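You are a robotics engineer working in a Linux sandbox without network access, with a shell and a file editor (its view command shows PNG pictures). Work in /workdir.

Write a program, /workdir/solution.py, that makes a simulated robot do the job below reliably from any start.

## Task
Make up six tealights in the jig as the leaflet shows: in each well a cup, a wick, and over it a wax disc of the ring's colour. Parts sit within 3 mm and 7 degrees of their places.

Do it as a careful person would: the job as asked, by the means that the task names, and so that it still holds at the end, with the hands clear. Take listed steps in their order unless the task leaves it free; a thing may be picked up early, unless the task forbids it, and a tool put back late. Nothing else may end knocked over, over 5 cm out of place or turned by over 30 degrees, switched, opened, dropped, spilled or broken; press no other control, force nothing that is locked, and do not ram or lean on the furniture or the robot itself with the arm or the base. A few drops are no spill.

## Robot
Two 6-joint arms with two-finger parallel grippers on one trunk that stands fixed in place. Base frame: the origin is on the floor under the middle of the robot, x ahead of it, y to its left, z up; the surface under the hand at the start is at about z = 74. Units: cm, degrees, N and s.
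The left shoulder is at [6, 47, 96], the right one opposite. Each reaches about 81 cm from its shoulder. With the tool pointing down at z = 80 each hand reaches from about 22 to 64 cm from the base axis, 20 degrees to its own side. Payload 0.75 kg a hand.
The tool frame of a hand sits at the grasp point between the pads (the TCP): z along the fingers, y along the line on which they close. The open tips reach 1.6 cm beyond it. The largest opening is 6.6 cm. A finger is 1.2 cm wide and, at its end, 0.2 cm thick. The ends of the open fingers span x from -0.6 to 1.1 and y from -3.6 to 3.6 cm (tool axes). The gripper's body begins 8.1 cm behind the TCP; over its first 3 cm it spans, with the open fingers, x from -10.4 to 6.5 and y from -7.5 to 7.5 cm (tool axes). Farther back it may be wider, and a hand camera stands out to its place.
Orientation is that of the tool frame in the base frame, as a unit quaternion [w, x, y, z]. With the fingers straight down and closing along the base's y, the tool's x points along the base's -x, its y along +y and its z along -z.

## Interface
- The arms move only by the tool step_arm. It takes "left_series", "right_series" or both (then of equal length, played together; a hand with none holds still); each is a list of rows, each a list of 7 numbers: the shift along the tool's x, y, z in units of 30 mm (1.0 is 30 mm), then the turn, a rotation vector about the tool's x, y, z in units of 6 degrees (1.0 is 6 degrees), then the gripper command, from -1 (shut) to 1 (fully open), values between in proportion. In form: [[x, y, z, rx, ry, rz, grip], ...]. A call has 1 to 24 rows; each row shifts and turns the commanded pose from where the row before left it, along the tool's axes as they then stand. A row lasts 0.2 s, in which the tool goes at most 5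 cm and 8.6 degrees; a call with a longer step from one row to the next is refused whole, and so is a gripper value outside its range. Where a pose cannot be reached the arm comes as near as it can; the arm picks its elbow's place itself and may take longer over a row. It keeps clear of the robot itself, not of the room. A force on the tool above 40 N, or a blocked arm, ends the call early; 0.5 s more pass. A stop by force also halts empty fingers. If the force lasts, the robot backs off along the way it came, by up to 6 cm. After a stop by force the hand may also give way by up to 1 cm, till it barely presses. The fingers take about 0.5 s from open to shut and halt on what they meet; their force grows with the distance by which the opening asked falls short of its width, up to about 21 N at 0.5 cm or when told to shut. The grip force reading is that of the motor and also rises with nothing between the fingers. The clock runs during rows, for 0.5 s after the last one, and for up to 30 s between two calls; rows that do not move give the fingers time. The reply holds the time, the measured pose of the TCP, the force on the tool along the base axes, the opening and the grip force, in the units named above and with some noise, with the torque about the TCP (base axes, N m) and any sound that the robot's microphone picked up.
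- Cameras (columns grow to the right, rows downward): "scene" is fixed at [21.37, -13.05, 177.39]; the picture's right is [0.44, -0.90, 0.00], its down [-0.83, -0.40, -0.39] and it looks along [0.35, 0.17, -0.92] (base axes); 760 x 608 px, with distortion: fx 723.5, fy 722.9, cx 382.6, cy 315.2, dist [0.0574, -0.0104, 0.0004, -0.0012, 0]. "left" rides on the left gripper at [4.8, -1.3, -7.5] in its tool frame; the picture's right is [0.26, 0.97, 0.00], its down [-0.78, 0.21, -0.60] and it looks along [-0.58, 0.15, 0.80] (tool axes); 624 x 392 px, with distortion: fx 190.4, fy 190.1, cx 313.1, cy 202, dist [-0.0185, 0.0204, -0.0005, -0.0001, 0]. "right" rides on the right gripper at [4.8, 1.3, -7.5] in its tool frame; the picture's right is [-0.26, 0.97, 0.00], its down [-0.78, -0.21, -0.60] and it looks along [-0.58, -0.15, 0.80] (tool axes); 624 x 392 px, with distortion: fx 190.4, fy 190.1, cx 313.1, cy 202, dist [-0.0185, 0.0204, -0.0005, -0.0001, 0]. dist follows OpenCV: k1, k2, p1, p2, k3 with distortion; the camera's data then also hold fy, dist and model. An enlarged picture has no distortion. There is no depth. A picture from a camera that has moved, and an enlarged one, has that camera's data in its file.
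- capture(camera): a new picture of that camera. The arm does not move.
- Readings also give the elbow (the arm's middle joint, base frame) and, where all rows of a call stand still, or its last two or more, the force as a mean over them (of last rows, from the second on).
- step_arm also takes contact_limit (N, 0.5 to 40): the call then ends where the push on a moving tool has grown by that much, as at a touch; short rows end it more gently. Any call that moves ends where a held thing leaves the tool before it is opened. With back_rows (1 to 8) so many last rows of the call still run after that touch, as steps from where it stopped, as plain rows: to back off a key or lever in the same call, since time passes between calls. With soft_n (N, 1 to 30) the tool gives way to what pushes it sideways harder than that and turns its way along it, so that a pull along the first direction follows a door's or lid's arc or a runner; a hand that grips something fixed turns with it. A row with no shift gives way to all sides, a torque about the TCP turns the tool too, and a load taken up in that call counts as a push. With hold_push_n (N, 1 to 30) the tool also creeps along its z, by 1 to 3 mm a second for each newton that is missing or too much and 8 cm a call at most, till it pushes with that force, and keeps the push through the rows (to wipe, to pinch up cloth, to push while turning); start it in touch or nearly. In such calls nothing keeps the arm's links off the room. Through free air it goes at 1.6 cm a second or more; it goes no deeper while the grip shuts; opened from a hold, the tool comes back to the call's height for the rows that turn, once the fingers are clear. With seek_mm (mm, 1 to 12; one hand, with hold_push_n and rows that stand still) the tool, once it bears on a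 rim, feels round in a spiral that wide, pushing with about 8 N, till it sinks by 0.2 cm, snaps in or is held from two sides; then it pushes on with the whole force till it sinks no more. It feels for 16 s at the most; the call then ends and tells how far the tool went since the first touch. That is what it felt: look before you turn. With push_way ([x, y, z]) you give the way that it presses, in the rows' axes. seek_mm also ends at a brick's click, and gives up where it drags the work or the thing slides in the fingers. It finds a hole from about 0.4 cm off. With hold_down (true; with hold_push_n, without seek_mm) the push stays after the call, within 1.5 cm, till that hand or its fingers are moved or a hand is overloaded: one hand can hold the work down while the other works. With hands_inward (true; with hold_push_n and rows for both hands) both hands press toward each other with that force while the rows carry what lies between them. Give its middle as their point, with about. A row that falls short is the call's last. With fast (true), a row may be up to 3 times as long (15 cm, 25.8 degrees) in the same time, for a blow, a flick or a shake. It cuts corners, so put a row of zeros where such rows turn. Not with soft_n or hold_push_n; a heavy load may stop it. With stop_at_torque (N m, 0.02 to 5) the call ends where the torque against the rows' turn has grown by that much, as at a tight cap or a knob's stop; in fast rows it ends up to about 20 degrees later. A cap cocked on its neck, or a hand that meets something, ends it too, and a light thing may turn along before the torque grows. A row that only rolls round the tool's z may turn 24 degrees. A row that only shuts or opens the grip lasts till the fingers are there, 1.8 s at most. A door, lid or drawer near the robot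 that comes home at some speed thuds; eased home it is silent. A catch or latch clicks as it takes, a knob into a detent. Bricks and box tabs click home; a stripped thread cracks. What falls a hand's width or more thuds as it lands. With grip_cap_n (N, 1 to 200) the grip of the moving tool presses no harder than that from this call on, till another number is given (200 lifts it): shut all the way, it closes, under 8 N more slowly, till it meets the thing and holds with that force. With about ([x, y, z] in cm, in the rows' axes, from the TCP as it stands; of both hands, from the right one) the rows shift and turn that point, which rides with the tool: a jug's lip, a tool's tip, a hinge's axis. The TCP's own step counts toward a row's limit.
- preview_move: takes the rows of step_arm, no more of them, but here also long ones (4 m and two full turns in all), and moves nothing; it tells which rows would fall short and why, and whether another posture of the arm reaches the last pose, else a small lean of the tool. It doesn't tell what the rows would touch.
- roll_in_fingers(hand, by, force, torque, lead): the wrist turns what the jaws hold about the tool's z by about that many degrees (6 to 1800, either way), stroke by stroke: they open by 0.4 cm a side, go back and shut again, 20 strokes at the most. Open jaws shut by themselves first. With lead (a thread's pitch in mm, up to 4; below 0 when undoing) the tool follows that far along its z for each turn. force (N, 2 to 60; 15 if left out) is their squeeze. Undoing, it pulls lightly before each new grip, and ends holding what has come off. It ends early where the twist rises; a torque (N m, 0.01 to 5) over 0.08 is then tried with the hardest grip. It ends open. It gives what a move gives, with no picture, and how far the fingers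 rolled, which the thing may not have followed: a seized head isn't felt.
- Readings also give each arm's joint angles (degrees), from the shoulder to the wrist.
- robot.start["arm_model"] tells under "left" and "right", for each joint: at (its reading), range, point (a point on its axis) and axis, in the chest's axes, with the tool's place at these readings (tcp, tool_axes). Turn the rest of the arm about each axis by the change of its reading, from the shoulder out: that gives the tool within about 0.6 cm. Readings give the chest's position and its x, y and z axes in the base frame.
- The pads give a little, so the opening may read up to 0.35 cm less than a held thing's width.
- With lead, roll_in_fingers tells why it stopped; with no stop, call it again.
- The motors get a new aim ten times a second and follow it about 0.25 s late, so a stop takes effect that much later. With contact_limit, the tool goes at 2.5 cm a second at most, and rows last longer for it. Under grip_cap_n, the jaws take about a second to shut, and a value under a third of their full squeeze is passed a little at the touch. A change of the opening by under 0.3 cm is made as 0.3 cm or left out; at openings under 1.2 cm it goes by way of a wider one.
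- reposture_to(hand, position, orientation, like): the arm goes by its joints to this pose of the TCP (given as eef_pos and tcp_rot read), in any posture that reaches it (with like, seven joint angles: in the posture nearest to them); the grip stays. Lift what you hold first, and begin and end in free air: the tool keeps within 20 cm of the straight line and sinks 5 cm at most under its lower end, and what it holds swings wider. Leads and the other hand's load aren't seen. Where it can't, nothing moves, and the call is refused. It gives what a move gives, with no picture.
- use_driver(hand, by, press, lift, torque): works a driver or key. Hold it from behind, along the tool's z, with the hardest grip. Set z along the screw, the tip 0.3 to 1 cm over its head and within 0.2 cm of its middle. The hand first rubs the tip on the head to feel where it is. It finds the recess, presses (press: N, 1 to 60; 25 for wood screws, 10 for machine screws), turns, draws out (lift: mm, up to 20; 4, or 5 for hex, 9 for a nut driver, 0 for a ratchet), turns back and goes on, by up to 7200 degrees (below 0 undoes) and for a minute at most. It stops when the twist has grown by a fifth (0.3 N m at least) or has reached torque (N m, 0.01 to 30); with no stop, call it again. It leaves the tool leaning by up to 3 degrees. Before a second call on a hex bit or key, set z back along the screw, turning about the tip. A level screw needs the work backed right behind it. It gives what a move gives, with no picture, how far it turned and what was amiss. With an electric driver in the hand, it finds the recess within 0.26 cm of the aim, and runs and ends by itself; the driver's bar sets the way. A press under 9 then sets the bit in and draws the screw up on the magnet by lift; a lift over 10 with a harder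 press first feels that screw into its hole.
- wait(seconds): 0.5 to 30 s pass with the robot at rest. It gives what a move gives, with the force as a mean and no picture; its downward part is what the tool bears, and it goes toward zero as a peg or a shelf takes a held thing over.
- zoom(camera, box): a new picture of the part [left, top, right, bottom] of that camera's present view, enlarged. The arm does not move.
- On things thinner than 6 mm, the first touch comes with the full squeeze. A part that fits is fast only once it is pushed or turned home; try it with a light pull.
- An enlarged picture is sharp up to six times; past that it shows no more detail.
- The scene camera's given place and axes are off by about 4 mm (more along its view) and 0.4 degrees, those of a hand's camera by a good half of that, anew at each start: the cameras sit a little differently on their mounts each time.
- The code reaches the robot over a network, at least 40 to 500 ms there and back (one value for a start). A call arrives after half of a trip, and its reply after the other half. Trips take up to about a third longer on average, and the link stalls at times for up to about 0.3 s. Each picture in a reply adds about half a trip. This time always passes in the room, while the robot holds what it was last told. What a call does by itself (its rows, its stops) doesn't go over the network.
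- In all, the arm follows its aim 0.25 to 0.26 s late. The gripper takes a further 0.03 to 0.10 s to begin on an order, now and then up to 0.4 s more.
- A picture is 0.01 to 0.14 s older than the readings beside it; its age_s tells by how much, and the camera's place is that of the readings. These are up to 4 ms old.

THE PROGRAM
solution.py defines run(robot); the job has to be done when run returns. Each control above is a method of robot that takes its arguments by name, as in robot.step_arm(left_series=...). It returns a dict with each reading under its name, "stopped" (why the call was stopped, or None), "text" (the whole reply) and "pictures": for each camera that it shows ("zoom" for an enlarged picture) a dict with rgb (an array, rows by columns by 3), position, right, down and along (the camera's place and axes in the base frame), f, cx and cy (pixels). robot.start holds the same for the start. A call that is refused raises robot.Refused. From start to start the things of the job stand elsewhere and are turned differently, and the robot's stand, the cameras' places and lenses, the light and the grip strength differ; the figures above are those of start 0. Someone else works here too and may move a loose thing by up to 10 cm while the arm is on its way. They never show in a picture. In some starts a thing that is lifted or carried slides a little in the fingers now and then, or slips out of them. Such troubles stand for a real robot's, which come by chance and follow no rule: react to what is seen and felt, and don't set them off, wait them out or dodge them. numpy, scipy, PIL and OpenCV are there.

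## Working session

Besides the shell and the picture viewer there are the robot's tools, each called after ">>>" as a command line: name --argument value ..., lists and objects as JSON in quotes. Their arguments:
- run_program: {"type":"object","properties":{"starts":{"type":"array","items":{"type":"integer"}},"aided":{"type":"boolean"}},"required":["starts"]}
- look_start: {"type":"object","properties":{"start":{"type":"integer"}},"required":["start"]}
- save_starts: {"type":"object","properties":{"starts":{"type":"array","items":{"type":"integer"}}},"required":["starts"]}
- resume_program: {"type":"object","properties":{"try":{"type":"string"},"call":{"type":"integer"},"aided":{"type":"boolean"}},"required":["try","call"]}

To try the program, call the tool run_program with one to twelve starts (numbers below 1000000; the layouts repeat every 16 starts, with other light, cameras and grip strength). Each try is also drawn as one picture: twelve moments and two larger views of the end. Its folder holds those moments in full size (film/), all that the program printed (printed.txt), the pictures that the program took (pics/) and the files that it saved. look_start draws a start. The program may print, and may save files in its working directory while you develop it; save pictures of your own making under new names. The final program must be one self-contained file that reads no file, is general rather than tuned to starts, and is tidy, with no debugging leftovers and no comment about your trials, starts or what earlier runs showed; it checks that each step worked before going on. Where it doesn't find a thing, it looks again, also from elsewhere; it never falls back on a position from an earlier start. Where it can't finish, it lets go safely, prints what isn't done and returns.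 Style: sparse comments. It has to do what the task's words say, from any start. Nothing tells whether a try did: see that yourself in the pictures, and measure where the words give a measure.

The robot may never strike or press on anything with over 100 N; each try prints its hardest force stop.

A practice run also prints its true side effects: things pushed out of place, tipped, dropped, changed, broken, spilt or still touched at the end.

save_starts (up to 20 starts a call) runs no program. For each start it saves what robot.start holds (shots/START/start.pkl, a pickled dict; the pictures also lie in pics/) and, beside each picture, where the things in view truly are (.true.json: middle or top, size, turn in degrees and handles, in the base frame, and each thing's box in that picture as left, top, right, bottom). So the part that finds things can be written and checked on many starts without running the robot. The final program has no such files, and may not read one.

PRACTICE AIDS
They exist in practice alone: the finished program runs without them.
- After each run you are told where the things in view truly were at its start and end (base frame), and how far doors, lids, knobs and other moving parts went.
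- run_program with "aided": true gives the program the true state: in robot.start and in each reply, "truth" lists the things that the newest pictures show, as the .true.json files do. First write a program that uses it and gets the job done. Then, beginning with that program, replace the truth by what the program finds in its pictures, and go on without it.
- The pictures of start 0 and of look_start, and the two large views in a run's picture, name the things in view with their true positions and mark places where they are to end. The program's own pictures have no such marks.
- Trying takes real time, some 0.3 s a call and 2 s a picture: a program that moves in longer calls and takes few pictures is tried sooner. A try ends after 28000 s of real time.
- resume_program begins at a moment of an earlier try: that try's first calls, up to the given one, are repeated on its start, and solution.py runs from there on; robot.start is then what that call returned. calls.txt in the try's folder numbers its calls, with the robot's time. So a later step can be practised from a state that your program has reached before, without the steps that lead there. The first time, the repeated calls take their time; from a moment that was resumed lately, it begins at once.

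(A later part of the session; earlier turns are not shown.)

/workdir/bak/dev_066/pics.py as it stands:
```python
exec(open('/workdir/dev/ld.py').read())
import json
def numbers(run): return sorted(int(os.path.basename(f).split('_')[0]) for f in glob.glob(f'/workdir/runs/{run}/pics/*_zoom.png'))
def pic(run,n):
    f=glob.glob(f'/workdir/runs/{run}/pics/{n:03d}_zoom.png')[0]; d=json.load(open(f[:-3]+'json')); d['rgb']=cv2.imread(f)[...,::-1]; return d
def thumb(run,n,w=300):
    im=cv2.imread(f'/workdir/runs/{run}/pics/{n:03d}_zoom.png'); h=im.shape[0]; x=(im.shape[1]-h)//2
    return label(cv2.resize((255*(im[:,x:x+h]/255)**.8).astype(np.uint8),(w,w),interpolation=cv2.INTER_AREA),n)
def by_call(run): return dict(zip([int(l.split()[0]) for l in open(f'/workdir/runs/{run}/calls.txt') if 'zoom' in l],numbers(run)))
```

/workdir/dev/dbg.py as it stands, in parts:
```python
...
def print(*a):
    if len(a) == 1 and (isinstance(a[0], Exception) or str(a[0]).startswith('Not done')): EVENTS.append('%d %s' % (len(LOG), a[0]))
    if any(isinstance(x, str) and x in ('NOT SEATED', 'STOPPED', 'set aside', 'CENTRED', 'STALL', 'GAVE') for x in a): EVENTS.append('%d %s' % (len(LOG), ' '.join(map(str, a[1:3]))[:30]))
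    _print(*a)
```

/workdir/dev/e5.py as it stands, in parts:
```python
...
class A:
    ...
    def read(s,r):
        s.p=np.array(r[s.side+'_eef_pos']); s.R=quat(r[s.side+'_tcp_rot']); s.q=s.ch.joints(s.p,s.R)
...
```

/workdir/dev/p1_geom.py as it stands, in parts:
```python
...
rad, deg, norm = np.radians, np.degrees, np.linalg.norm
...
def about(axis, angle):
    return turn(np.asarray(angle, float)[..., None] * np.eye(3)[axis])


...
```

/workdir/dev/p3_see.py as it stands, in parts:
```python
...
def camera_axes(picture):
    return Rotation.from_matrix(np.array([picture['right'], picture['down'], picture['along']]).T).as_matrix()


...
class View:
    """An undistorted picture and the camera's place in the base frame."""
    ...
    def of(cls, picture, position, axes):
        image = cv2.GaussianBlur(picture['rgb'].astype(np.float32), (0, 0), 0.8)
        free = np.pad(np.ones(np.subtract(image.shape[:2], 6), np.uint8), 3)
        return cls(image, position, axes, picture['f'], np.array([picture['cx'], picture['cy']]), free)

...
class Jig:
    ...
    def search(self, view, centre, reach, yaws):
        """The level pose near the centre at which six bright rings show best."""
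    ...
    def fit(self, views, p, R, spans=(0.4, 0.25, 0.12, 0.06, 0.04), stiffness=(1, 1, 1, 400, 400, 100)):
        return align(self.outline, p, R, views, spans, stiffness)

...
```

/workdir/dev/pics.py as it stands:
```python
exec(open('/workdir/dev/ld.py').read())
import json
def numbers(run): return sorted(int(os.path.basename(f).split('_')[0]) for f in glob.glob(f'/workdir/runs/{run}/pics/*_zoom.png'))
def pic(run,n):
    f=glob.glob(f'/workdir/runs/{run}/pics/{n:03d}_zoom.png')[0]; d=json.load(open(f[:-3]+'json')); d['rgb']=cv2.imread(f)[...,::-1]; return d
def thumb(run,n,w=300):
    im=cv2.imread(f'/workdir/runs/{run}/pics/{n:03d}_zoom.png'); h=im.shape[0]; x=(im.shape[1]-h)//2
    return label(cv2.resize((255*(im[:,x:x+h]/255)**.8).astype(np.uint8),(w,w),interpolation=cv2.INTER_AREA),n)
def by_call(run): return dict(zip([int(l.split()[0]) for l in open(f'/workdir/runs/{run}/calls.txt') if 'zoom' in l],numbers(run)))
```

>>> run_program --starts '[117,118,119,120,121,122,123,124,125,126,127,128]'

```text
start 117: the program ran to its end; ended at 2134 s after 1073 calls; force stops 0; side effects: none; picture: runs/069_start117/film.png
truly, at the start (base frame, cm): tealight jig middle [46.5, 0.7, 75.1], turned 5.0 degrees; tealight cup middle [61.7, 40.4, 75.2], turned 11.0 degrees; wick middle [67.5, 41.2, 74.4], turned 9.0 degrees; cream wax disc middle [67.9, -16.7, 75.2], turned 48.0 degrees; tealight cup middle [62.2, 32.0, 75.6], turned 170.0 degrees; wick middle [47.9, 23.5, 76.6], turned -34.0 degrees; red wax disc middle [41.5, -10.6, 75.2], turned -84.0 degrees; tealight cup middle [68.3, 30.2, 75.6], turned 168.0 degrees; wick middle [46.3, 34.2, 76.6], turned 87.0 degrees; green wax disc middle [57.9, -32.3, 75.5], turned 33.0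 degrees; tealight cup middle [48.1, 16.9, 75.6], turned 76.0 degrees; wick middle [68.7, -23.9, 75.7], turned -12.0 degrees; red wax disc middle [52.0, -21.2, 75.5], turned 38.0 degrees; tealight cup middle [61.6, 16.3, 75.5], turned 4.0 degrees; wick middle [46.9, -26.1, 76.6], turned 13.0 degrees; green wax disc middle [60.5, -13.0, 75.5], turned -5.0 degrees
truly, at the end (base frame, cm): tealight jig middle [45.5, 1.2, 75.1], turned 11.0 degrees; tealight cup middle [39.5, -3.2, 76.3], turned -78.0 degrees; wick middle [51.2, 5.6, 77.4], turned 116.0 degrees; cream wax disc middle [51.2, 5.6, 76.3], turned -171.0 degrees; tealight cup middle [51.3, 5.6, 76.3], turned 165.0 degrees; wick middle [44.8, 4.3, 77.4], turned -54.0 degrees; red wax disc middle [45.9, -2.0, 76.3], turned -94.0 degrees; tealight cup middle [52.5, -0.8, 76.3], turned 105.0 degrees; wick middle [38.3, 3.2, 77.4], turned 100.0 degrees; green wax disc middle [52.4, -0.8, 76.3], turned 75.0 degrees; tealight cup middle [44.8, 4.4, 76.3], turned 85.0 degrees; wick middle [52.4, -0.8, 77.4], turned 44.0 degrees; red wax disc middle [38.3, 3.1, 76.3], turned 49.0 degrees; tealight cup middle [46.0, -2.0, 76.3], turned 10.0 degrees; wick middle [46.0, -2.0, 77.4], turned 51.0 degrees; green wax disc middle [44.8, 4.3, 76.3], turned 77.0 degrees
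the cup is not in the fingers as it was
no cup there

start 118: the program ran to its end; ended at 1660 s after 955 calls; force stops 0; side effects: none; picture: runs/069_start118/film.png
truly, at the start (base frame, cm): tealight jig middle [58.6, -3.3, 75.1], turned 164.0 degrees; tealight cup middle [68.8, 32.5, 75.3], turned 72.0 degrees; wick middle [53.5, 33.7, 76.6], turned 178.0 degrees; cream wax disc middle [68.6, -28.3, 75.4], turned 147.0 degrees; tealight cup middle [48.0, 26.6, 75.6], turned -62.0 degrees; wick middle [47.3, 34.0, 76.6], turned -34.0 degrees; red wax disc middle [48.7, -19.9, 75.5], turned -95.0 degrees; tealight cup middle [47.3, 17.0, 75.6], turned 90.0 degrees; wick middle [56.4, 19.5, 76.6], turned -167.0 degrees; green wax disc middle [68.9, -34.2, 75.1], turned -172.0 degrees; tealight cup middle [57.5, 36.0, 75.3], turned 97.0 degrees; wick middle [67.0, -23.7, 76.6], turned 172.0 degrees; red wax disc middle [60.7, -25.4, 75.5], turned -176.0 degrees; tealight cup middle [40.7, 12.3, 75.3], turned 138.0 degrees; wick middle [60.9, -31.5, 76.6], turned -160.0 degrees; green wax disc middle [61.0, -16.5, 75.3], turned 110.0 degrees
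truly, at the end (base frame, cm): tealight jig middle [57.6, -4.3, 75.1], turned 167.0 degrees; tealight cup middle [63.2, -9.0, 76.3], turned 55.0 degrees; wick middle [50.3, -5.9, 77.4], turned 156.0 degrees; cream wax disc middle [64.7, -2.6, 76.3], turned -64.0 degrees; tealight cup middle [51.9, 0.3, 76.3], turned -78.0 degrees; wick middle [51.8, 0.3, 77.4], turned -61.0 degrees; red wax disc middle [63.1, -9.0, 76.3], turned -61.0 degrees; tealight cup middle [58.3, -1.1, 76.3], turned 73.0 degrees; wick middle [58.2, -1.1, 77.4], turned -173.0 degrees; green wax disc middle [51.8, 0.3, 76.3], turned 172.0 degrees; tealight cup middle [56.8, -7.5, 76.3], turned 28.0 degrees; wick middle [64.6, -2.6, 77.4], turned -156.0 degrees; red wax disc middle [58.2, -1.1, 76.3], turned -180.0 degrees; tealight cup middle [50.4, -6.0, 76.3], turned 145.0 degrees; wick middle [63.1, -9.0, 77.4], turned -126.0 degrees; green wax disc middle [56.7, -7.5, 76.3], turned 73.0 degrees

start 119: the program ran to its end; ended at 1725 s after 988 calls; force stops 0; side effects: none; picture: runs/069_start119/film.png
truly, at the start (base frame, cm): tealight jig middle [53.5, -2.0, 75.1], turned -90.0 degrees; tealight cup middle [46.4, 35.1, 75.6], turned 153.0 degrees; wick middle [51.7, 12.0, 75.7], turned -125.0 degrees; cream wax disc middle [54.6, -17.2, 75.5], turned -47.0 degrees; tealight cup middle [47.1, 26.6, 75.6], turned 143.0 degrees; wick middle [57.5, 11.9, 75.7], turned 123.0 degrees; red wax disc middle [47.4, -16.7, 75.5], turned -167.0 degrees; tealight cup middle [60.7, 33.4, 75.6], turned 66.0 degrees; wick middle [47.3, 11.6, 74.4], turned -176.0 degrees; green wax disc middle [68.4, -22.8, 75.5], turned 80.0 degrees; tealight cup middle [53.5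, 32.1, 75.6], turned 89.0 degrees; wick middle [63.6, -16.8, 76.6], turned 14.0 degrees; red wax disc middle [58.8, -35.6, 75.5], turned 99.0 degrees; tealight cup middle [67.0, 20.4, 75.4], turned -91.0 degrees; wick middle [59.3, -15.5, 76.6], turned -35.0 degrees; green wax disc middle [49.8, -28.6, 75.5], turned 1.0 degrees
truly, at the end (base frame, cm): tealight jig middle [52.2, -2.8, 75.1], turned -86.0 degrees; tealight cup middle [48.4, 3.6, 76.3], turned 120.0 degrees; wick middle [54.9, 4.0, 77.4], turned -119.0 degrees; cream wax disc middle [48.3, 3.6, 76.3], turned 5.0 degrees; tealight cup middle [55.0, 4.1, 76.3], turned 133.0 degrees; wick middle [55.3, -2.5, 77.4], turned 116.0 degrees; red wax disc middle [48.8, -2.9, 76.3], turned -138.0 degrees; tealight cup middle [55.4, -2.6, 76.3], turned 38.0 degrees; wick middle [48.3, 3.6, 77.4], turned -91.0 degrees; green wax disc middle [55.4, -2.6, 76.3], turned 61.0 degrees; tealight cup middle [48.8, -3.0, 76.3], turned 62.0 degrees; wick middle [48.9, -2.9, 77.4], turned 58.0 degrees; red wax disc middle [54.9, 4.1, 76.3], turned 151.0 degrees; tealight cup middle [49.3, -9.5, 76.3], turned -22.0 degrees; wick middle [55.8, -9.2, 77.4], turned -7.0 degrees; green wax disc middle [49.2, -9.4, 76.3], turned 52.0 degrees
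the right hand is held up

start 120: the program ran to its end; ended at 1523 s after 819 calls; force stops 0; side effects: none; picture: runs/069_start120/film.png
truly, at the start (base frame, cm): tealight jig middle [48.5, 4.8, 75.1], turned 139.0 degrees; tealight cup middle [47.3, 36.0, 75.6], turned 90.0 degrees; wick middle [64.6, 33.1, 76.6], turned 89.0 degrees; cream wax disc middle [62.5, -19.4, 75.5], turned -161.0 degrees; tealight cup middle [47.3, 29.0, 75.6], turned 90.0 degrees; wick middle [53.2, 21.5, 76.6], turned -68.0 degrees; red wax disc middle [61.2, -30.9, 75.5], turned 145.0 degrees; tealight cup middle [47.3, 22.0, 75.6], turned 90.0 degrees; wick middle [53.1, 36.5, 76.6], turned -110.0 degrees; green wax disc middle [48.3, -23.8, 75.5], turned -166.0 degrees; tealight cup middle [66.7, 21.3, 75.6], turned -143.0 degrees; wick middle [68.4, -29.6, 75.7], turned 123.0 degrees; red wax disc middle [55.3, -26.9, 75.5], turned -154.0 degrees; tealight cup middle [58.4, 41.6, 75.2], turned -70.0 degrees; wick middle [65.5, -24.5, 76.6], turned -55.0 degrees; green wax disc middle [53.0, -11.2, 75.2], turned -31.0 degrees
truly, at the end (base frame, cm): tealight jig middle [48.0, 4.1, 75.1], turned 137.0 degrees; tealight cup middle [45.4, 10.9, 76.3], turned 26.0 degrees; wick middle [50.2, 6.4, 77.4], turned 55.0 degrees; cream wax disc middle [54.9, 1.9, 76.3], turned -135.0 degrees; tealight cup middle [41.0, 6.1, 76.3], turned 48.0 degrees; wick middle [41.0, 6.0, 77.4], turned -73.0 degrees; red wax disc middle [50.2, 6.4, 76.3], turned -176.0 degrees; tealight cup middle [50.2, 6.4, 76.3], turned 60.0 degrees; wick middle [45.3, 10.8, 77.4], turned -160.0 degrees; green wax disc middle [45.6, 1.6, 76.3], turned -138.0 degrees; tealight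 cup middle [50.5, -2.9, 76.3], turned 166.0 degrees; wick middle [54.9, 1.9, 77.4], turned 170.0 degrees; red wax disc middle [50.4, -2.9, 76.3], turned -138.0 degrees; tealight cup middle [55.0, 1.9, 76.3], turned -133.0 degrees; wick middle [45.6, 1.6, 77.4], turned -13.0 degrees; green wax disc middle [45.3, 10.9, 76.3], turned -19.0 degrees

start 121: the program ran to its end; ended at 2224 s after 1118 calls; force stops 0; side effects: none; picture: runs/069_start121/film.png
truly, at the start (base frame, cm): tealight jig middle [49.8, -3.2, 75.1], turned -98.0 degrees; tealight cup middle [54.1, 30.7, 75.6], turned -68.0 degrees; wick middle [60.0, 11.7, 75.7], turned 143.0 degrees; cream wax disc middle [47.0, -20.0, 75.5], turned -69.0 degrees; tealight cup middle [65.6, 12.4, 75.3], turned -27.0 degrees; wick middle [65.0, 27.6, 76.6], turned -150.0 degrees; red wax disc middle [66.8, -34.6, 75.5], turned 99.0 degrees; tealight cup middle [43.5, 12.3, 75.4], turned 86.0 degrees; wick middle [58.3, 38.1, 74.4], turned -171.0 degrees; green wax disc middle [57.2, -33.3, 75.5], turned 128.0 degrees; tealight cup middle [57.9, 19.1, 75.6], turned 74.0 degrees; wick middle [66.3, -26.8, 76.6], turned -180.0 degrees; red wax disc middle [47.3, -35.0, 75.5], turned -90.0 degrees; tealight cup middle [63.0, 35.3, 75.6], turned 156.0 degrees; wick middle [59.5, -40.6, 75.8], turned 2.0 degrees; green wax disc middle [57.4, -24.0, 75.5], turned 72.0 degrees
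truly, at the end (base frame, cm): tealight jig middle [49.6, -4.6, 75.1], turned -94.0 degrees; tealight cup middle [46.7, 2.1, 76.3], turned -105.0 degrees; wick middle [46.1, -4.4, 77.4], turned 79.0 degrees; cream wax disc middle [46.6, 2.1, 76.3], turned -20.0 degrees; tealight cup middle [52.4, -11.4, 76.3], turned -11.0 degrees; wick middle [53.1, 1.7, 77.4], turned -165.0 degrees; red wax disc middle [53.2, 1.8, 76.3], turned 152.0 degrees; tealight cup middle [53.2, 1.7, 76.3], turned 130.0 degrees; wick middle [46.6, 2.2, 77.4], turned -118.0 degrees; green wax disc middle [45.8, -10.9, 76.3], turned 174.0 degrees; tealight cup middle [52.8, -4.9, 76.3], turned 46.0 degrees; wick middle [52.3, -11.4, 77.4], turned -143.0 degrees; red wax disc middle [46.2, -4.4, 76.3], turned -33.0 degrees; tealight cup middle [46.2, -4.4, 76.3], turned 101.0 degrees; wick middle [45.7, -11.0, 77.4], turned 162.0 degrees; green wax disc middle [52.7, -4.8, 76.3], turned 128.0 degrees
the hand camera does not find the jig
no wick there
stopped in row 5 (right hand): the held thing left the tool; the commanded pose is now the measured one

start 122: the program ran to its end; ended at 1605 s after 971 calls; force stops 0; side effects: none; picture: runs/069_start122/film.png
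truly, at the start (base frame, cm): tealight jig middle [57.7, -7.4, 75.1], turned -176.0 degrees; tealight cup middle [66.5, 16.2, 75.6], turned 20.0 degrees; wick middle [68.4, 32.2, 75.7], turned 2.0 degrees; cream wax disc middle [55.8, -37.0, 75.5], turned 174.0 degrees; tealight cup middle [61.0, 35.7, 75.4], turned -12.0 degrees; wick middle [59.5, 23.7, 76.6], turned -178.0 degrees; red wax disc middle [58.6, -26.7, 75.5], turned -101.0 degrees; tealight cup middle [43.1, 11.8, 75.3], turned -43.0 degrees; wick middle [66.4, 27.9, 76.6], turned 63.0 degrees; green wax disc middle [66.2, -23.7, 75.5], turned 159.0 degrees; tealight cup middle [53.0, 30.0, 75.6], turned -99.0 degrees; wick middle [65.8, -18.1, 76.6], turned 144.0 degrees; red wax disc middle [49.0, -37.5, 75.5], turned 154.0 degrees; tealight cup middle [54.6, 17.6, 75.6], turned 126.0 degrees; wick middle [65.6, -33.2, 76.6], turned 73.0 degrees; green wax disc middle [49.2, -19.3, 75.5], turned -136.0 degrees
truly, at the end (base frame, cm): tealight jig middle [58.0, -7.3, 75.1], turned 178.0 degrees; tealight cup middle [64.4, -10.8, 76.3], turned -14.0 degrees; wick middle [64.5, -4.3, 77.4], turned -30.0 degrees; cream wax disc middle [64.5, -4.3, 76.3], turned -146.0 degrees; tealight cup middle [64.6, -4.3, 76.3], turned -75.0 degrees; wick middle [51.4, -4.0, 77.4], turned 120.0 degrees; red wax disc middle [58.0, -4.1, 76.3], turned -66.0 degrees; tealight cup middle [51.3, -10.4, 76.3], turned -72.0 degrees; wick middle [57.9, -4.1, 77.4], turned 8.0 degrees; green wax disc middle [51.4, -4.0, 76.3], turned -135.0 degrees; tealight cup middle [58.0, -4.1, 76.3], turned -149.0 degrees; wick middle [64.3, -10.9, 77.4], turned 164.0 degrees; red wax disc middle [64.4, -10.8, 76.3], turned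 -175.0 degrees; tealight cup middle [57.8, -10.6, 76.3], turned 86.0 degrees; wick middle [57.8, -10.5, 77.4], turned 114.0 degrees; green wax disc middle [57.8, -10.6, 76.3], turned -141.0 degrees
the disc is not in the fingers as it was

start 123: the program ran to its end; ended at 1937 s after 1124 calls; force stops 0; side effects: none; picture: runs/069_start123/film.png
truly, at the start (base frame, cm): tealight jig middle [46.9, 4.4, 75.1], turned -84.0 degrees; tealight cup middle [46.5, 21.7, 75.6], turned -3.0 degrees; wick middle [68.8, 26.7, 75.7], turned 149.0 degrees; cream wax disc middle [60.5, -27.3, 75.5], turned 70.0 degrees; tealight cup middle [67.4, 21.6, 75.5], turned 128.0 degrees; wick middle [53.5, 23.5, 76.6], turned -164.0 degrees; red wax disc middle [66.7, -18.4, 75.5], turned 105.0 degrees; tealight cup middle [59.3, 33.1, 75.6], turned 86.0 degrees; wick middle [69.3, 32.1, 74.4], turned 79.0 degrees; green wax disc middle [57.6, -21.7, 75.5], turned -88.0 degrees; tealight cup middle [57.8, 38.8, 75.6], turned 79.0 degrees; wick middle [65.0, -8.5, 74.4], turned 2.0 degrees; red wax disc middle [48.4, -28.5, 75.5], turned -6.0 degrees; tealight cup middle [66.6, 37.5, 75.6], turned -148.0 degrees; wick middle [45.2, -9.3, 74.4], turned -175.0 degrees; green wax disc middle [51.8, -12.4, 75.5], turned 168.0 degrees
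truly, at the end (base frame, cm): tealight jig middle [47.6, 4.7, 75.1], turned -78.0 degrees; tealight cup middle [42.9, 10.4, 76.3], turned -41.0 degrees; wick middle [44.2, 4.0, 77.4], turned 104.0 degrees; cream wax disc middle [42.9, 10.3, 76.3], turned 135.0 degrees; tealight cup middle [52.1, -1.1, 76.3], turned 26.0 degrees; wick middle [42.8, 10.4, 77.4], turned 169.0 degrees; red wax disc middle [49.3, 11.8, 76.3], turned -152.0 degrees; tealight cup middle [44.3, 4.0, 76.3], turned 47.0 degrees; wick middle [49.2, 11.8, 77.4], turned -88.0 degrees; green wax disc middle [50.7, 5.3, 76.3], turned -68.0 degrees; tealight cup middle [49.3, 11.8, 76.3], turned 31.0 degrees; wick middle [50.6, 5.3, 77.4], turned 45.0 degrees; red wax disc middle [44.2, 4.0, 76.3], turned -32.0 degrees; tealight cup middle [45.7, -2.5, 76.3], turned 154.0 degrees; wick middle [45.6, -2.4, 77.4], turned -123.0 degrees; green wax disc middle [45.7, -2.4, 76.3], turned -161.0 degrees
the disc is not in the fingers as it was

start 124: the program ran to its end; ended at 1346 s after 851 calls; force stops 0; side effects: none; picture: runs/069_start124/film.png
truly, at the start (base frame, cm): tealight jig middle [48.7, 5.0, 75.1], turned 9.0 degrees; tealight cup middle [47.9, 35.6, 75.6], turned 82.0 degrees; wick middle [62.0, 20.8, 76.6], turned -32.0 degrees; cream wax disc middle [67.6, -13.9, 75.5], turned -17.0 degrees; tealight cup middle [46.9, 28.7, 75.6], turned 82.0 degrees; wick middle [53.6, 34.2, 76.6], turned 117.0 degrees; red wax disc middle [47.0, -11.2, 75.5], turned 177.0 degrees; tealight cup middle [40.9, 16.9, 75.2], turned 90.0 degrees; wick middle [54.9, 40.9, 74.4], turned 138.0 degrees; green wax disc middle [46.3, -32.0, 75.5], turned 77.0 degrees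; tealight cup middle [68.8, 32.1, 75.3], turned 100.0 degrees; wick middle [65.8, -20.3, 76.6], turned 32.0 degrees; red wax disc middle [67.7, -32.1, 75.1], turned 125.0 degrees; tealight cup middle [45.7, 20.2, 75.6], turned 154.0 degrees; wick middle [62.1, -26.8, 76.6], turned 178.0 degrees; green wax disc middle [61.2, -15.4, 75.5], turned -64.0 degrees
truly, at the end (base frame, cm): tealight jig middle [48.3, 4.6, 75.1], turned 10.0 degrees; tealight cup middle [41.2, 6.7, 76.3], turned 32.0 degrees; wick middle [54.1, 9.0, 77.4], turned -65.0 degrees; cream wax disc middle [54.1, 9.0, 76.3], turned 13.0 degrees; tealight cup middle [47.7, 7.9, 76.3], turned 44.0 degrees; wick middle [41.1, 6.7, 77.4], turned 103.0 degrees; red wax disc middle [48.7, 1.4, 76.3], turned -175.0 degrees; tealight cup middle [54.2, 9.0, 76.3], turned 114.0 degrees; wick middle [47.6, 7.9, 77.4], turned 26.0 degrees; green wax disc middle [55.2, 2.6, 76.3], turned 126.0 degrees; tealight cup middle [55.3, 2.5, 76.3], turned 83.0 degrees; wick middle [55.2, 2.6, 77.4], turned 63.0 degrees; red wax disc middle [41.2, 6.6, 76.3], turned -136.0 degrees; tealight cup middle [42.3, 0.3, 76.3], turned 122.0 degrees; wick middle [48.7, 1.5, 77.4], turned -145.0 degrees; green wax disc middle [47.6, 7.8, 76.3], turned -26.0 degrees
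the disc is not in the fingers as it was

start 125: the program ran to its end; ended at 1693 s after 939 calls; force stops 0; side effects: none; picture: runs/069_start125/film.png
truly, at the start (base frame, cm): tealight jig middle [51.4, 2.4, 75.1], turned 165.0 degrees; tealight cup middle [47.2, 34.9, 75.6], turned 88.0 degrees; wick middle [66.0, 34.3, 76.6], turned 142.0 degrees; cream wax disc middle [45.6, -21.7, 75.5], turned 169.0 degrees; tealight cup middle [47.0, 27.9, 75.6], turned 88.0 degrees; wick middle [55.0, 33.4, 76.6], turned 84.0 degrees; red wax disc middle [52.8, -12.3, 75.5], turned 18.0 degrees; tealight cup middle [48.2, 22.0, 75.6], turned -163.0 degrees; wick middle [65.3, 37.9, 76.6], turned -40.0 degrees; green wax disc middle [60.8, -22.6, 75.5], turned -109.0 degrees; tealight cup middle [56.6, 39.1, 75.5], turned 28.0 degrees; wick middle [67.0, -15.2, 76.6], turned 143.0 degrees; red wax disc middle [49.4, -33.6, 75.5], turned -79.0 degrees; tealight cup middle [66.7, 20.7, 75.6], turned 122.0 degrees; wick middle [55.1, -25.2, 76.6], turned -61.0 degrees; green wax disc middle [66.5, -27.1, 75.5], turned -53.0 degrees
truly, at the end (base frame, cm): tealight jig middle [50.4, 1.5, 75.1], turned 165.0 degrees; tealight cup middle [44.9, 6.4, 76.3], turned 43.0 degrees; wick middle [57.5, 2.9, 77.4], turned 96.0 degrees; cream wax disc middle [43.1, 0.1, 76.3], turned 179.0 degrees; tealight cup middle [51.2, 4.7, 76.3], turned 59.0 degrees; wick middle [44.8, 6.3, 77.4], turned 35.0 degrees; red wax disc middle [51.2, 4.6, 76.3], turned 48.0 degrees; tealight cup middle [49.5, -1.7, 76.3], turned 170.0 degrees; wick middle [51.2, 4.6, 77.4], turned -77.0 degrees; green wax disc middle [49.4, -1.7, 76.3], turned -81.0 degrees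; tealight cup middle [57.6, 2.9, 76.3], turned -60.0 degrees; wick middle [55.8, -3.4, 77.4], turned 163.0 degrees; red wax disc middle [55.8, -3.4, 76.3], turned -110.0 degrees; tealight cup middle [43.2, 0.1, 76.3], turned 62.0 degrees; wick middle [49.4, -1.7, 77.4], turned -19.0 degrees; green wax disc middle [44.8, 6.3, 76.3], turned 8.0 degrees
the left hand is held up

start 126: the program ran to its end; ended at 1431 s after 885 calls; force stops 0; side effects: none; picture: runs/069_start126/film.png
truly, at the start (base frame, cm): tealight jig middle [49.7, 6.1, 75.1], turned -5.0 degrees; tealight cup middle [55.9, 27.2, 75.6], turned 99.0 degrees; wick middle [68.8, 33.4, 75.7], turned -75.0 degrees; cream wax disc middle [67.3, -17.6, 75.5], turned -7.0 degrees; tealight cup middle [49.0, 27.0, 75.6], turned -99.0 degrees; wick middle [61.5, 25.1, 76.6], turned -52.0 degrees; red wax disc middle [48.2, -14.1, 75.5], turned -91.0 degrees; tealight cup middle [49.4, 17.4, 75.4], turned 90.0 degrees; wick middle [65.0, 32.3, 76.6], turned 81.0 degrees; green wax disc middle [53.2, -30.6, 75.5], turned -79.0 degrees; tealight cup middle [57.7, 41.0, 75.3], turned 40.0 degrees; wick middle [53.1, -24.7, 76.6], turned 175.0 degrees; red wax disc middle [54.1, -10.5, 75.5], turned 74.0 degrees; tealight cup middle [61.2, 17.4, 75.5], turned 78.0 degrees; wick middle [61.7, -24.9, 76.6], turned -134.0 degrees; green wax disc middle [60.7, -31.6, 75.5], turned -66.0 degrees
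truly, at the end (base frame, cm): tealight jig middle [49.7, 5.8, 75.1], turned 5.0 degrees; tealight cup middle [50.0, 2.5, 76.3], turned 66.0 degrees; wick middle [55.8, 9.6, 77.4], turned -111.0 degrees; cream wax disc middle [55.9, 9.6, 76.3], turned 29.0 degrees; tealight cup middle [49.4, 9.0, 76.3], turned -125.0 degrees; wick middle [42.7, 8.3, 77.4], turned -123.0 degrees; red wax disc middle [49.9, 2.6, 76.3], turned -77.0 degrees; tealight cup middle [55.9, 9.6, 76.3], turned 84.0 degrees; wick middle [49.4, 8.9, 77.4], turned 48.0 degrees; green wax disc middle [56.5, 3.2, 76.3], turned -45.0 degrees; tealight cup middle [43.4, 1.9, 76.3], turned -51.0 degrees; wick middle [43.3, 2.0, 77.4], turned -175.0 degrees; red wax disc middle [42.7, 8.3, 76.3], turned 138.0 degrees; tealight cup middle [56.5, 3.1, 76.3], turned 91.0 degrees; wick middle [49.9, 2.5, 77.4], turned -92.0 degrees; green wax disc middle [49.3, 8.9, 76.3], turned -12.0 degrees
no cup there

start 127: the program ran to its end; ended at 1601 s after 962 calls; force stops 0; side effects: none; picture: runs/069_start127/film.png
truly, at the start (base frame, cm): tealight jig middle [48.3, 9.3, 75.1], turned 10.0 degrees; tealight cup middle [48.8, 39.9, 75.6], turned 113.0 degrees; wick middle [52.5, 47.3, 74.4], turned 3.0 degrees; cream wax disc middle [68.5, -21.0, 75.4], turned 99.0 degrees; tealight cup middle [67.3, 34.8, 75.6], turned -168.0 degrees; wick middle [59.0, 39.6, 76.6], turned 51.0 degrees; red wax disc middle [46.0, -6.7, 75.4], turned 39.0 degrees; tealight cup middle [67.4, 22.0, 75.3], turned -89.0 degrees; wick middle [49.8, 26.1, 76.6], turned -125.0 degrees; green wax disc middle [58.5, -7.9, 75.5], turned 11.0 degrees; tealight cup middle [54.5, 41.0, 75.6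], turned 90.0 degrees; wick middle [66.6, -15.0, 76.6], turned 55.0 degrees; red wax disc middle [47.9, -25.2, 75.5], turned -91.0 degrees; tealight cup middle [67.3, 28.3, 75.6], turned -62.0 degrees; wick middle [52.1, -20.8, 76.6], turned 72.0 degrees; green wax disc middle [67.1, -9.5, 75.5], turned 109.0 degrees
truly, at the end (base frame, cm): tealight jig middle [48.4, 8.8, 75.1], turned 11.0 degrees; tealight cup middle [41.2, 10.8, 76.3], turned 44.0 degrees; wick middle [41.2, 10.7, 77.4], turned 176.0 degrees; cream wax disc middle [54.1, 13.2, 76.3], turned -177.0 degrees; tealight cup middle [42.4, 4.4, 76.3], turned 121.0 degrees; wick middle [54.1, 13.2, 77.4], turned -2.0 degrees; red wax disc middle [48.8, 5.6, 76.3], turned 78.0 degrees; tealight cup middle [55.4, 6.8, 76.3], turned -104.0 degrees; wick middle [47.6, 12.0, 77.4], turned -176.0 degrees; green wax disc middle [47.6, 12.0, 76.3], turned 28.0 degrees; tealight cup middle [54.1, 13.2, 76.3], turned 56.0 degrees; wick middle [55.3, 6.8, 77.4], turned 73.0 degrees; red wax disc middle [41.2, 10.7, 76.3], turned -98.0 degrees; tealight cup middle [48.9, 5.6, 76.3], turned -124.0 degrees; wick middle [42.3, 4.4, 77.4], turned 93.0 degrees; green wax disc middle [55.3, 6.8, 76.3], turned 173.0 degrees
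no wick there

start 128: the program ran to its end; ended at 3652 s after 1754 calls; force stops 0; side effects: none; picture: runs/069_start128/film.png
truly, at the start (base frame, cm): tealight jig middle [51.5, 10.4, 75.1], turned 149.0 degrees; tealight cup middle [49.9, 42.9, 75.6], turned -16.0 degrees; wick middle [51.6, 28.5, 76.6], turned 142.0 degrees; cream wax disc middle [65.7, -9.0, 75.5], turned -43.0 degrees; tealight cup middle [68.1, 40.0, 75.4], turned 56.0 degrees; wick middle [59.3, 34.8, 76.6], turned -136.0 degrees; red wax disc middle [68.6, -26.6, 75.2], turned -125.0 degrees; tealight cup middle [47.3, 27.0, 75.6], turned 90.0 degrees; wick middle [62.1, 30.3, 76.6], turned 153.0 degrees; green wax disc middle [53.2, -26.4, 75.5], turned 153.0 degrees; tealight cup middle [56.3, 46.0, 75.3], turned -52.0 degrees; wick middle [59.0, -12.1, 76.6], turned 144.0 degrees; red wax disc middle [60.5, -26.9, 75.5], turned 160.0 degrees; tealight cup middle [67.9, 28.3, 75.5], turned 71.0 degrees; wick middle [56.6, -9.0, 76.6], turned -58.0 degrees; green wax disc middle [51.9, -7.9, 75.5], turned 34.0 degrees
truly, at the end (base frame, cm): tealight jig middle [52.1, 9.8, 75.1], turned 144.0 degrees; tealight cup middle [48.6, 16.3, 76.3], turned -58.0 degrees; wick middle [48.5, 16.2, 77.4], turned 111.0 degrees; cream wax disc middle [59.2, 8.6, 76.3], turned 61.0 degrees; tealight cup middle [59.3, 8.6, 76.3], turned 42.0 degrees; wick middle [44.7, 10.8, 77.4], turned -174.0 degrees; red wax disc middle [53.9, 12.4, 76.3], turned -4.0 degrees; tealight cup middle [44.8, 10.9, 76.3], turned 55.0 degrees; wick middle [53.8, 12.4, 77.4], turned 77.0 degrees; green wax disc middle [50.0, 7.1, 76.3], turned 167.0 degrees; tealight cup middle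 [53.9, 12.5, 76.3], turned -143.0 degrees; wick middle [59.2, 8.5, 77.4], turned 147.0 degrees; red wax disc middle [55.4, 3.2, 76.3], turned -178.0 degrees; tealight cup middle [55.4, 3.3, 76.3], turned 54.0 degrees; wick middle [55.3, 3.2, 77.4], turned -57.0 degrees; green wax disc middle [48.5, 16.3, 76.3], turned 71.0 degrees
the jig does not slide into place
the jig does not slide into place
the jig does not slide into place
the jig does not slide into place
the jig does not slide into place
the jig does not slide into place
```

```bash
cd /workdir; cp solution.py bak/final_069.py; cp -r dev bak/dev_069; cmp solution.py runs/069_start128/solution.py && echo same; cat dev/ends.py; python3 dev/ends.py 069; cat runs/069_start128/printed.txt
```

```text
same
exec(open('/workdir/dev/pics.py').read())
runs=sorted(os.path.basename(d) for d in glob.glob('/workdir/runs/%s_*'%sys.argv[1]))
ims=[]
for r in runs:
    n=numbers(r)[-1]
    im=cv2.imread(f'/workdir/runs/{r}/pics/{n:03d}_zoom.png')
    im=cv2.resize(im,(480,int(480*im.shape[0]/im.shape[1])),interpolation=cv2.INTER_AREA)
    ims.append(label(im,r))
grid(ims,4,'/tmp/a.png')
the jig does not slide into place
the jig does not slide into place
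the jig does not slide into place
the jig does not slide into place
the jig does not slide into place
the jig does not slide into place
```

View /tmp/a.png

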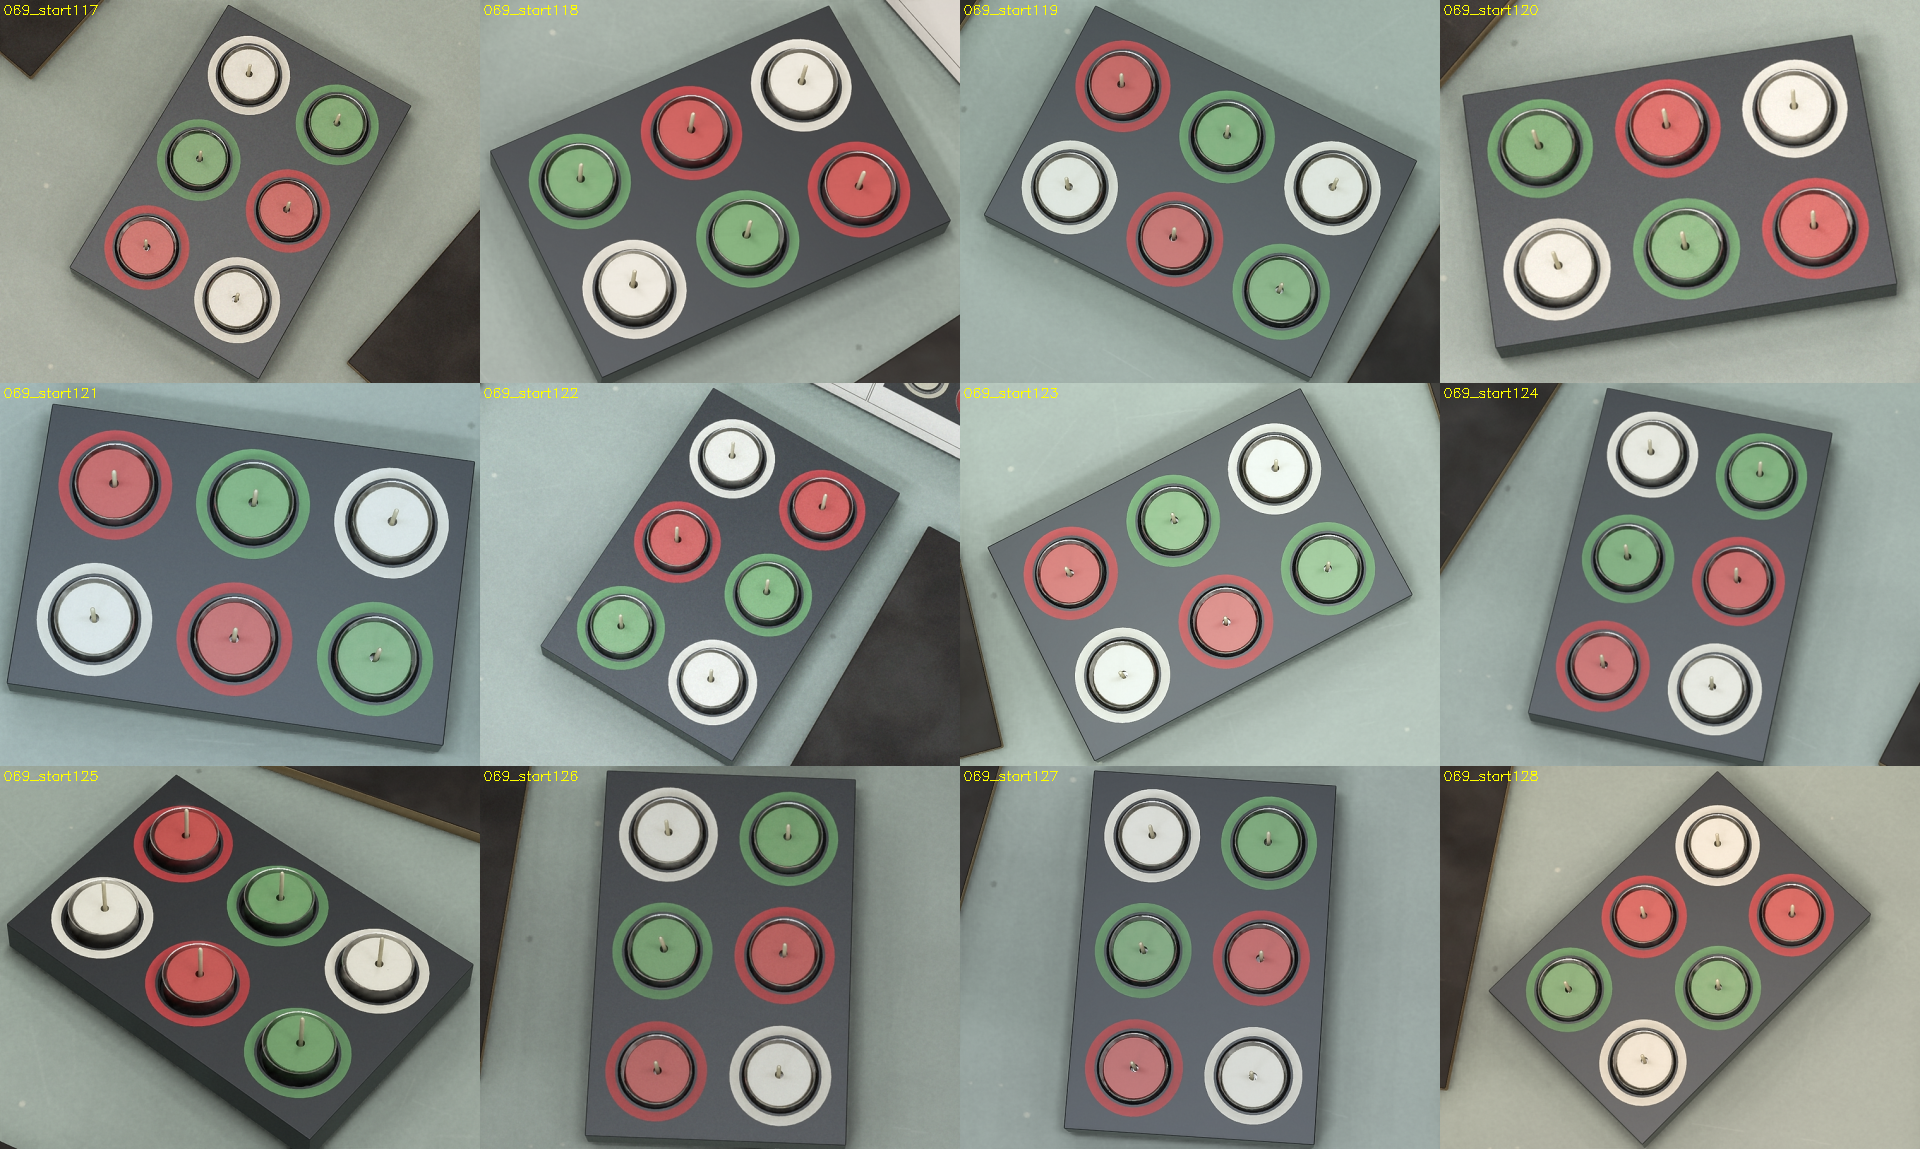

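View /workdir/runs/069_start128/film.png

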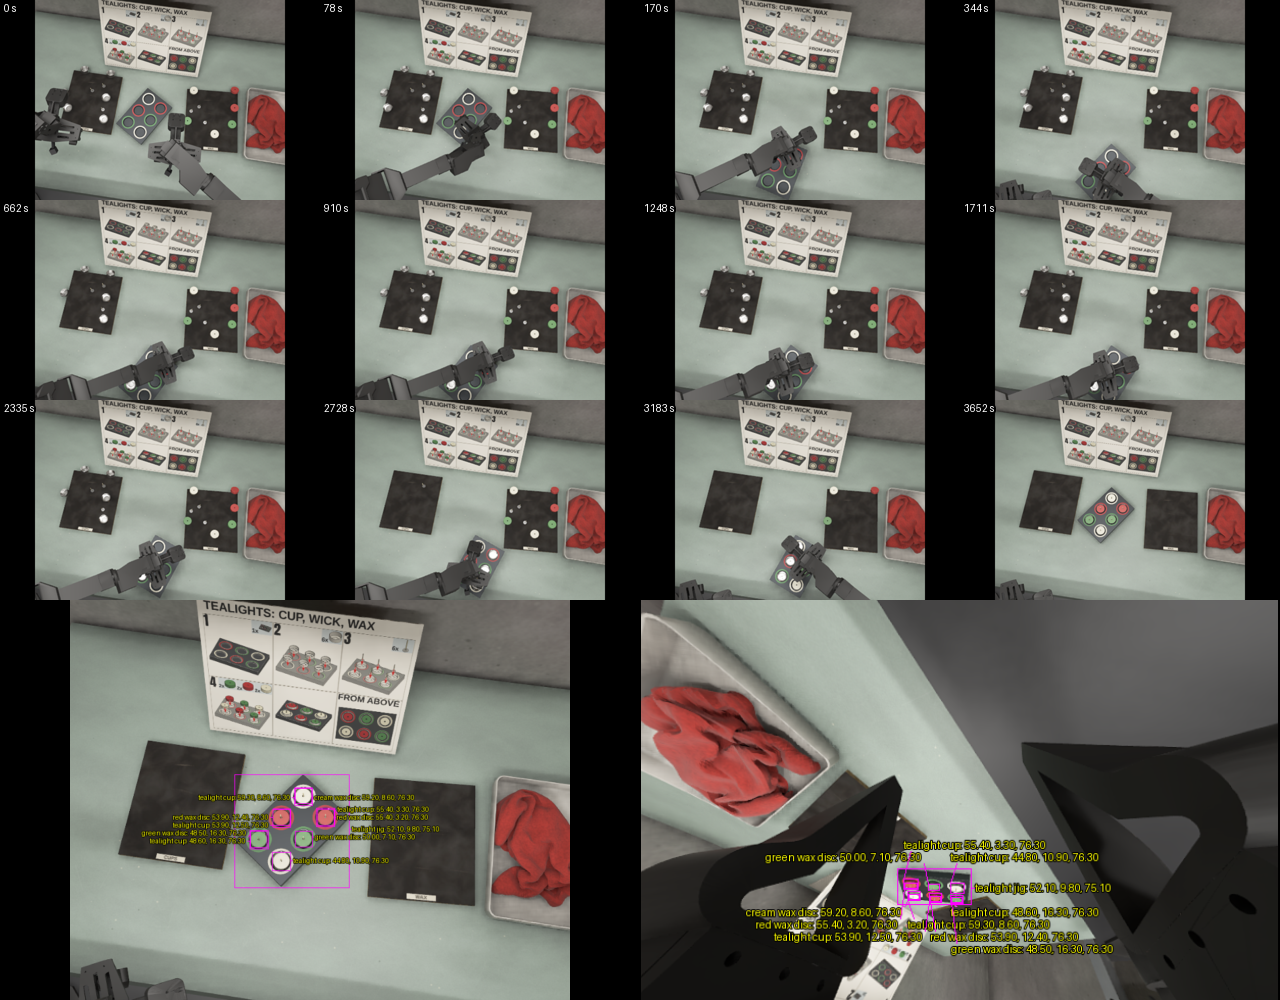

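```bash
cd /workdir && cat > /tmp/q2.py <<'E'
exec(open('/workdir/dev/pics.py').read())
run='069_start128'
calls={int(l.split()[0]):float(l.split()[1]) for l in open(f'/workdir/runs/{run}/calls.txt')}
bc=by_call(run); rows=[(calls[c],n) for c,n in bc.items() if 60<calls[c]<2450]
jig=Jig(); p,R=np.array([51.5,10.4,76.2]),about(2,rad(-31)); ims=[]
for k,(t,n) in enumerate(rows):
    if 215<t<420 or 760<t<2150 and k%6: continue
    d=pic(run,n); v=View.of(d,np.array(d['position']),camera_axes(d))
    if d['f']>2500 and v.position[2]<150: continue
    try:
        a,b,_=jig.search(v,p,7,rad(np.arange(-70,20,2))); a,b,q=jig.fit([v],a,b)
    except Exception as e: continue
    if q>.3:
        p=np.r_[a[:2],76.2]; print('%.0f'%t,n,'scene' if v.position[2]>150 else 'hand',a,'%.0f'%deg(np.arctan2(b[1,0],b[0,0])),'%.2f'%q)
E
timeout 300 python3 /tmp/q2.py; sed -n '/^class Jig/,/def bounds/p' dev/p3_see.py
```

```text
70 40 hand [51.39  9.93 76.43] -32 0.44
74 42 hand [51.38  9.76 76.42] -32 0.49
78 45 hand [50.83 10.01 75.68] -32 0.45
82 47 hand [51.15 10.09 76.31] -32 0.63
109 63 scene [45.94  9.59 76.08] -24 0.36
110 64 scene [45.94  9.57 75.98] -24 0.74
131 75 hand [40.08  7.25 76.33] -18 0.48
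150 85 hand [34.81  4.75 76.36] -22 0.56
170 95 hand [36.32  5.43 76.24] -14 0.38
187 102 hand [36.31  5.41 76.15] -14 0.38
206 112 hand [34.45  4.49 76.24] -22 0.39
426 207 hand [27.47  5.08 76.6 ] -35 0.40
428 209 hand [22.03  8.84 76.38] -35 0.37
429 210 hand [22.02  8.83 76.37] -35 0.37
442 218 hand [22.14  8.81 76.52] -35 0.51
444 220 hand [27.46  5.11 76.37] -35 0.69
461 227 hand [27.47  4.82 76.3 ] -34 0.54
476 233 hand [27.38  4.64 76.28] -34 0.53
492 240 hand [27.3   4.53 76.3 ] -33 0.54
507 247 hand [27.17  4.35 76.31] -32 0.53
522 253 hand [27.08  4.12 76.3 ] -31 0.53
538 260 hand [26.94  3.89 76.28] -30 0.52
554 267 hand [26.95  3.87 76.32] -30 0.52
570 275 hand [26.97  3.89 76.33] -30 0.51
586 282 hand [26.95  3.9  76.32] -30 0.53
602 290 hand [26.96  3.89 76.32] -30 0.53
618 297 hand [26.96  3.89 76.32] -30 0.53
634 305 hand [26.99  3.91 76.35] -30 0.51
651 312 hand [26.98  3.87 76.34] -30 0.52
667 320 hand [26.98  3.88 76.31] -30 0.53
683 327 hand [26.99  3.9  76.31] -30 0.54
699 335 hand [27.06  3.85 76.36] -30 0.52
715 342 hand [27.06  3.85 76.34] -30 0.52
731 349 hand [27.04  3.85 76.33] -30 0.53
738 354 scene [27.6   4.66 76.09] -29 0.41
739 355 scene [27.59  4.63 76.  ] -29 0.78
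757 362 hand [27.04  3.86 76.31] -30 0.53
837 399 hand [27.09  3.85 76.34] -30 0.53
934 443 hand [27.08  3.85 76.34] -29 0.53
1030 487 hand [27.09  3.84 76.32] -29 0.54
1104 521 hand [27.13  3.83 76.31] -29 0.53
1200 565 hand [27.16  3.85 76.32] -29 0.54
1297 608 hand [27.17  3.83 76.33] -29 0.54
1370 642 hand [27.18  3.85 76.32] -29 0.53
1468 686 hand [27.2   3.83 76.33] -29 0.53
1564 729 hand [27.2   3.87 76.33] -29 0.54
1636 763 scene [27.79  4.59 76.  ] -28 0.78
1727 802 hand [27.03  2.85 76.31] -26 0.53
1822 845 hand [27.28  2.85 76.34] -26 0.54
1916 887 hand [27.31  2.64 76.34] -25 0.53
1989 920 hand [27.4   2.63 76.32] -25 0.55
2084 963 hand [27.66  2.66 76.35] -26 0.55
2163 998 hand [27.65  2.39 76.31] -25 0.53
2179 1005 hand [28.47  2.47 76.33] -25 0.54
2195 1011 hand [28.15  1.64 76.3 ] -22 0.53
2212 1018 hand [28.82  1.75 76.33] -22 0.53
2219 1023 scene [29.42  2.54 76.11] -21 0.38
2219 1024 scene [29.42  2.51 76.  ] -21 0.76
2235 1030 hand [28.61  0.99 76.3 ] -19 0.53
2252 1037 hand [29.31  1.16 76.31] -18 0.53
2268 1044 hand [29.9   1.36 76.31] -18 0.52
2285 1051 hand [30.6   1.55 76.31] -18 0.54
2302 1058 hand [31.93  2.24 76.31] -20 0.55
2317 1064 hand [32.05  2.5  76.3 ] -22 0.55
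2335 1072 hand [31.59  1.03 76.28] -22 0.53
2387 1105 hand [25.32  3.48 76.28] -21 0.56
2390 1107 hand [19.12  5.92 75.97] -21 0.62
2432 1129 hand [25.47  3.56 76.36] -21 0.37
2434 1132 hand [31.58  1.19 76.29] -21 0.41
class Jig:
    HALF = np.array([10.2, 6.9])
    TOP = TABLE + 2.2
    WELLS = np.array([[x, y, 0] for x in (-6.6, 0, 6.6) for y in (-3.3, 3.3)])
    RING, DEPTH = (2.2, 2.7), 0.65
    GYRATION, STEP = 6.5, 0.75

    def __init__(self):
        self.p, self.R = None, None

    @property
    def yaw(self):
        return np.arctan2(self.R[1, 0], self.R[0, 0])

    @property
    def wells(self):
        return self.p + self.WELLS @ self.R.T

    def bounds(self, margin=0.0):
```

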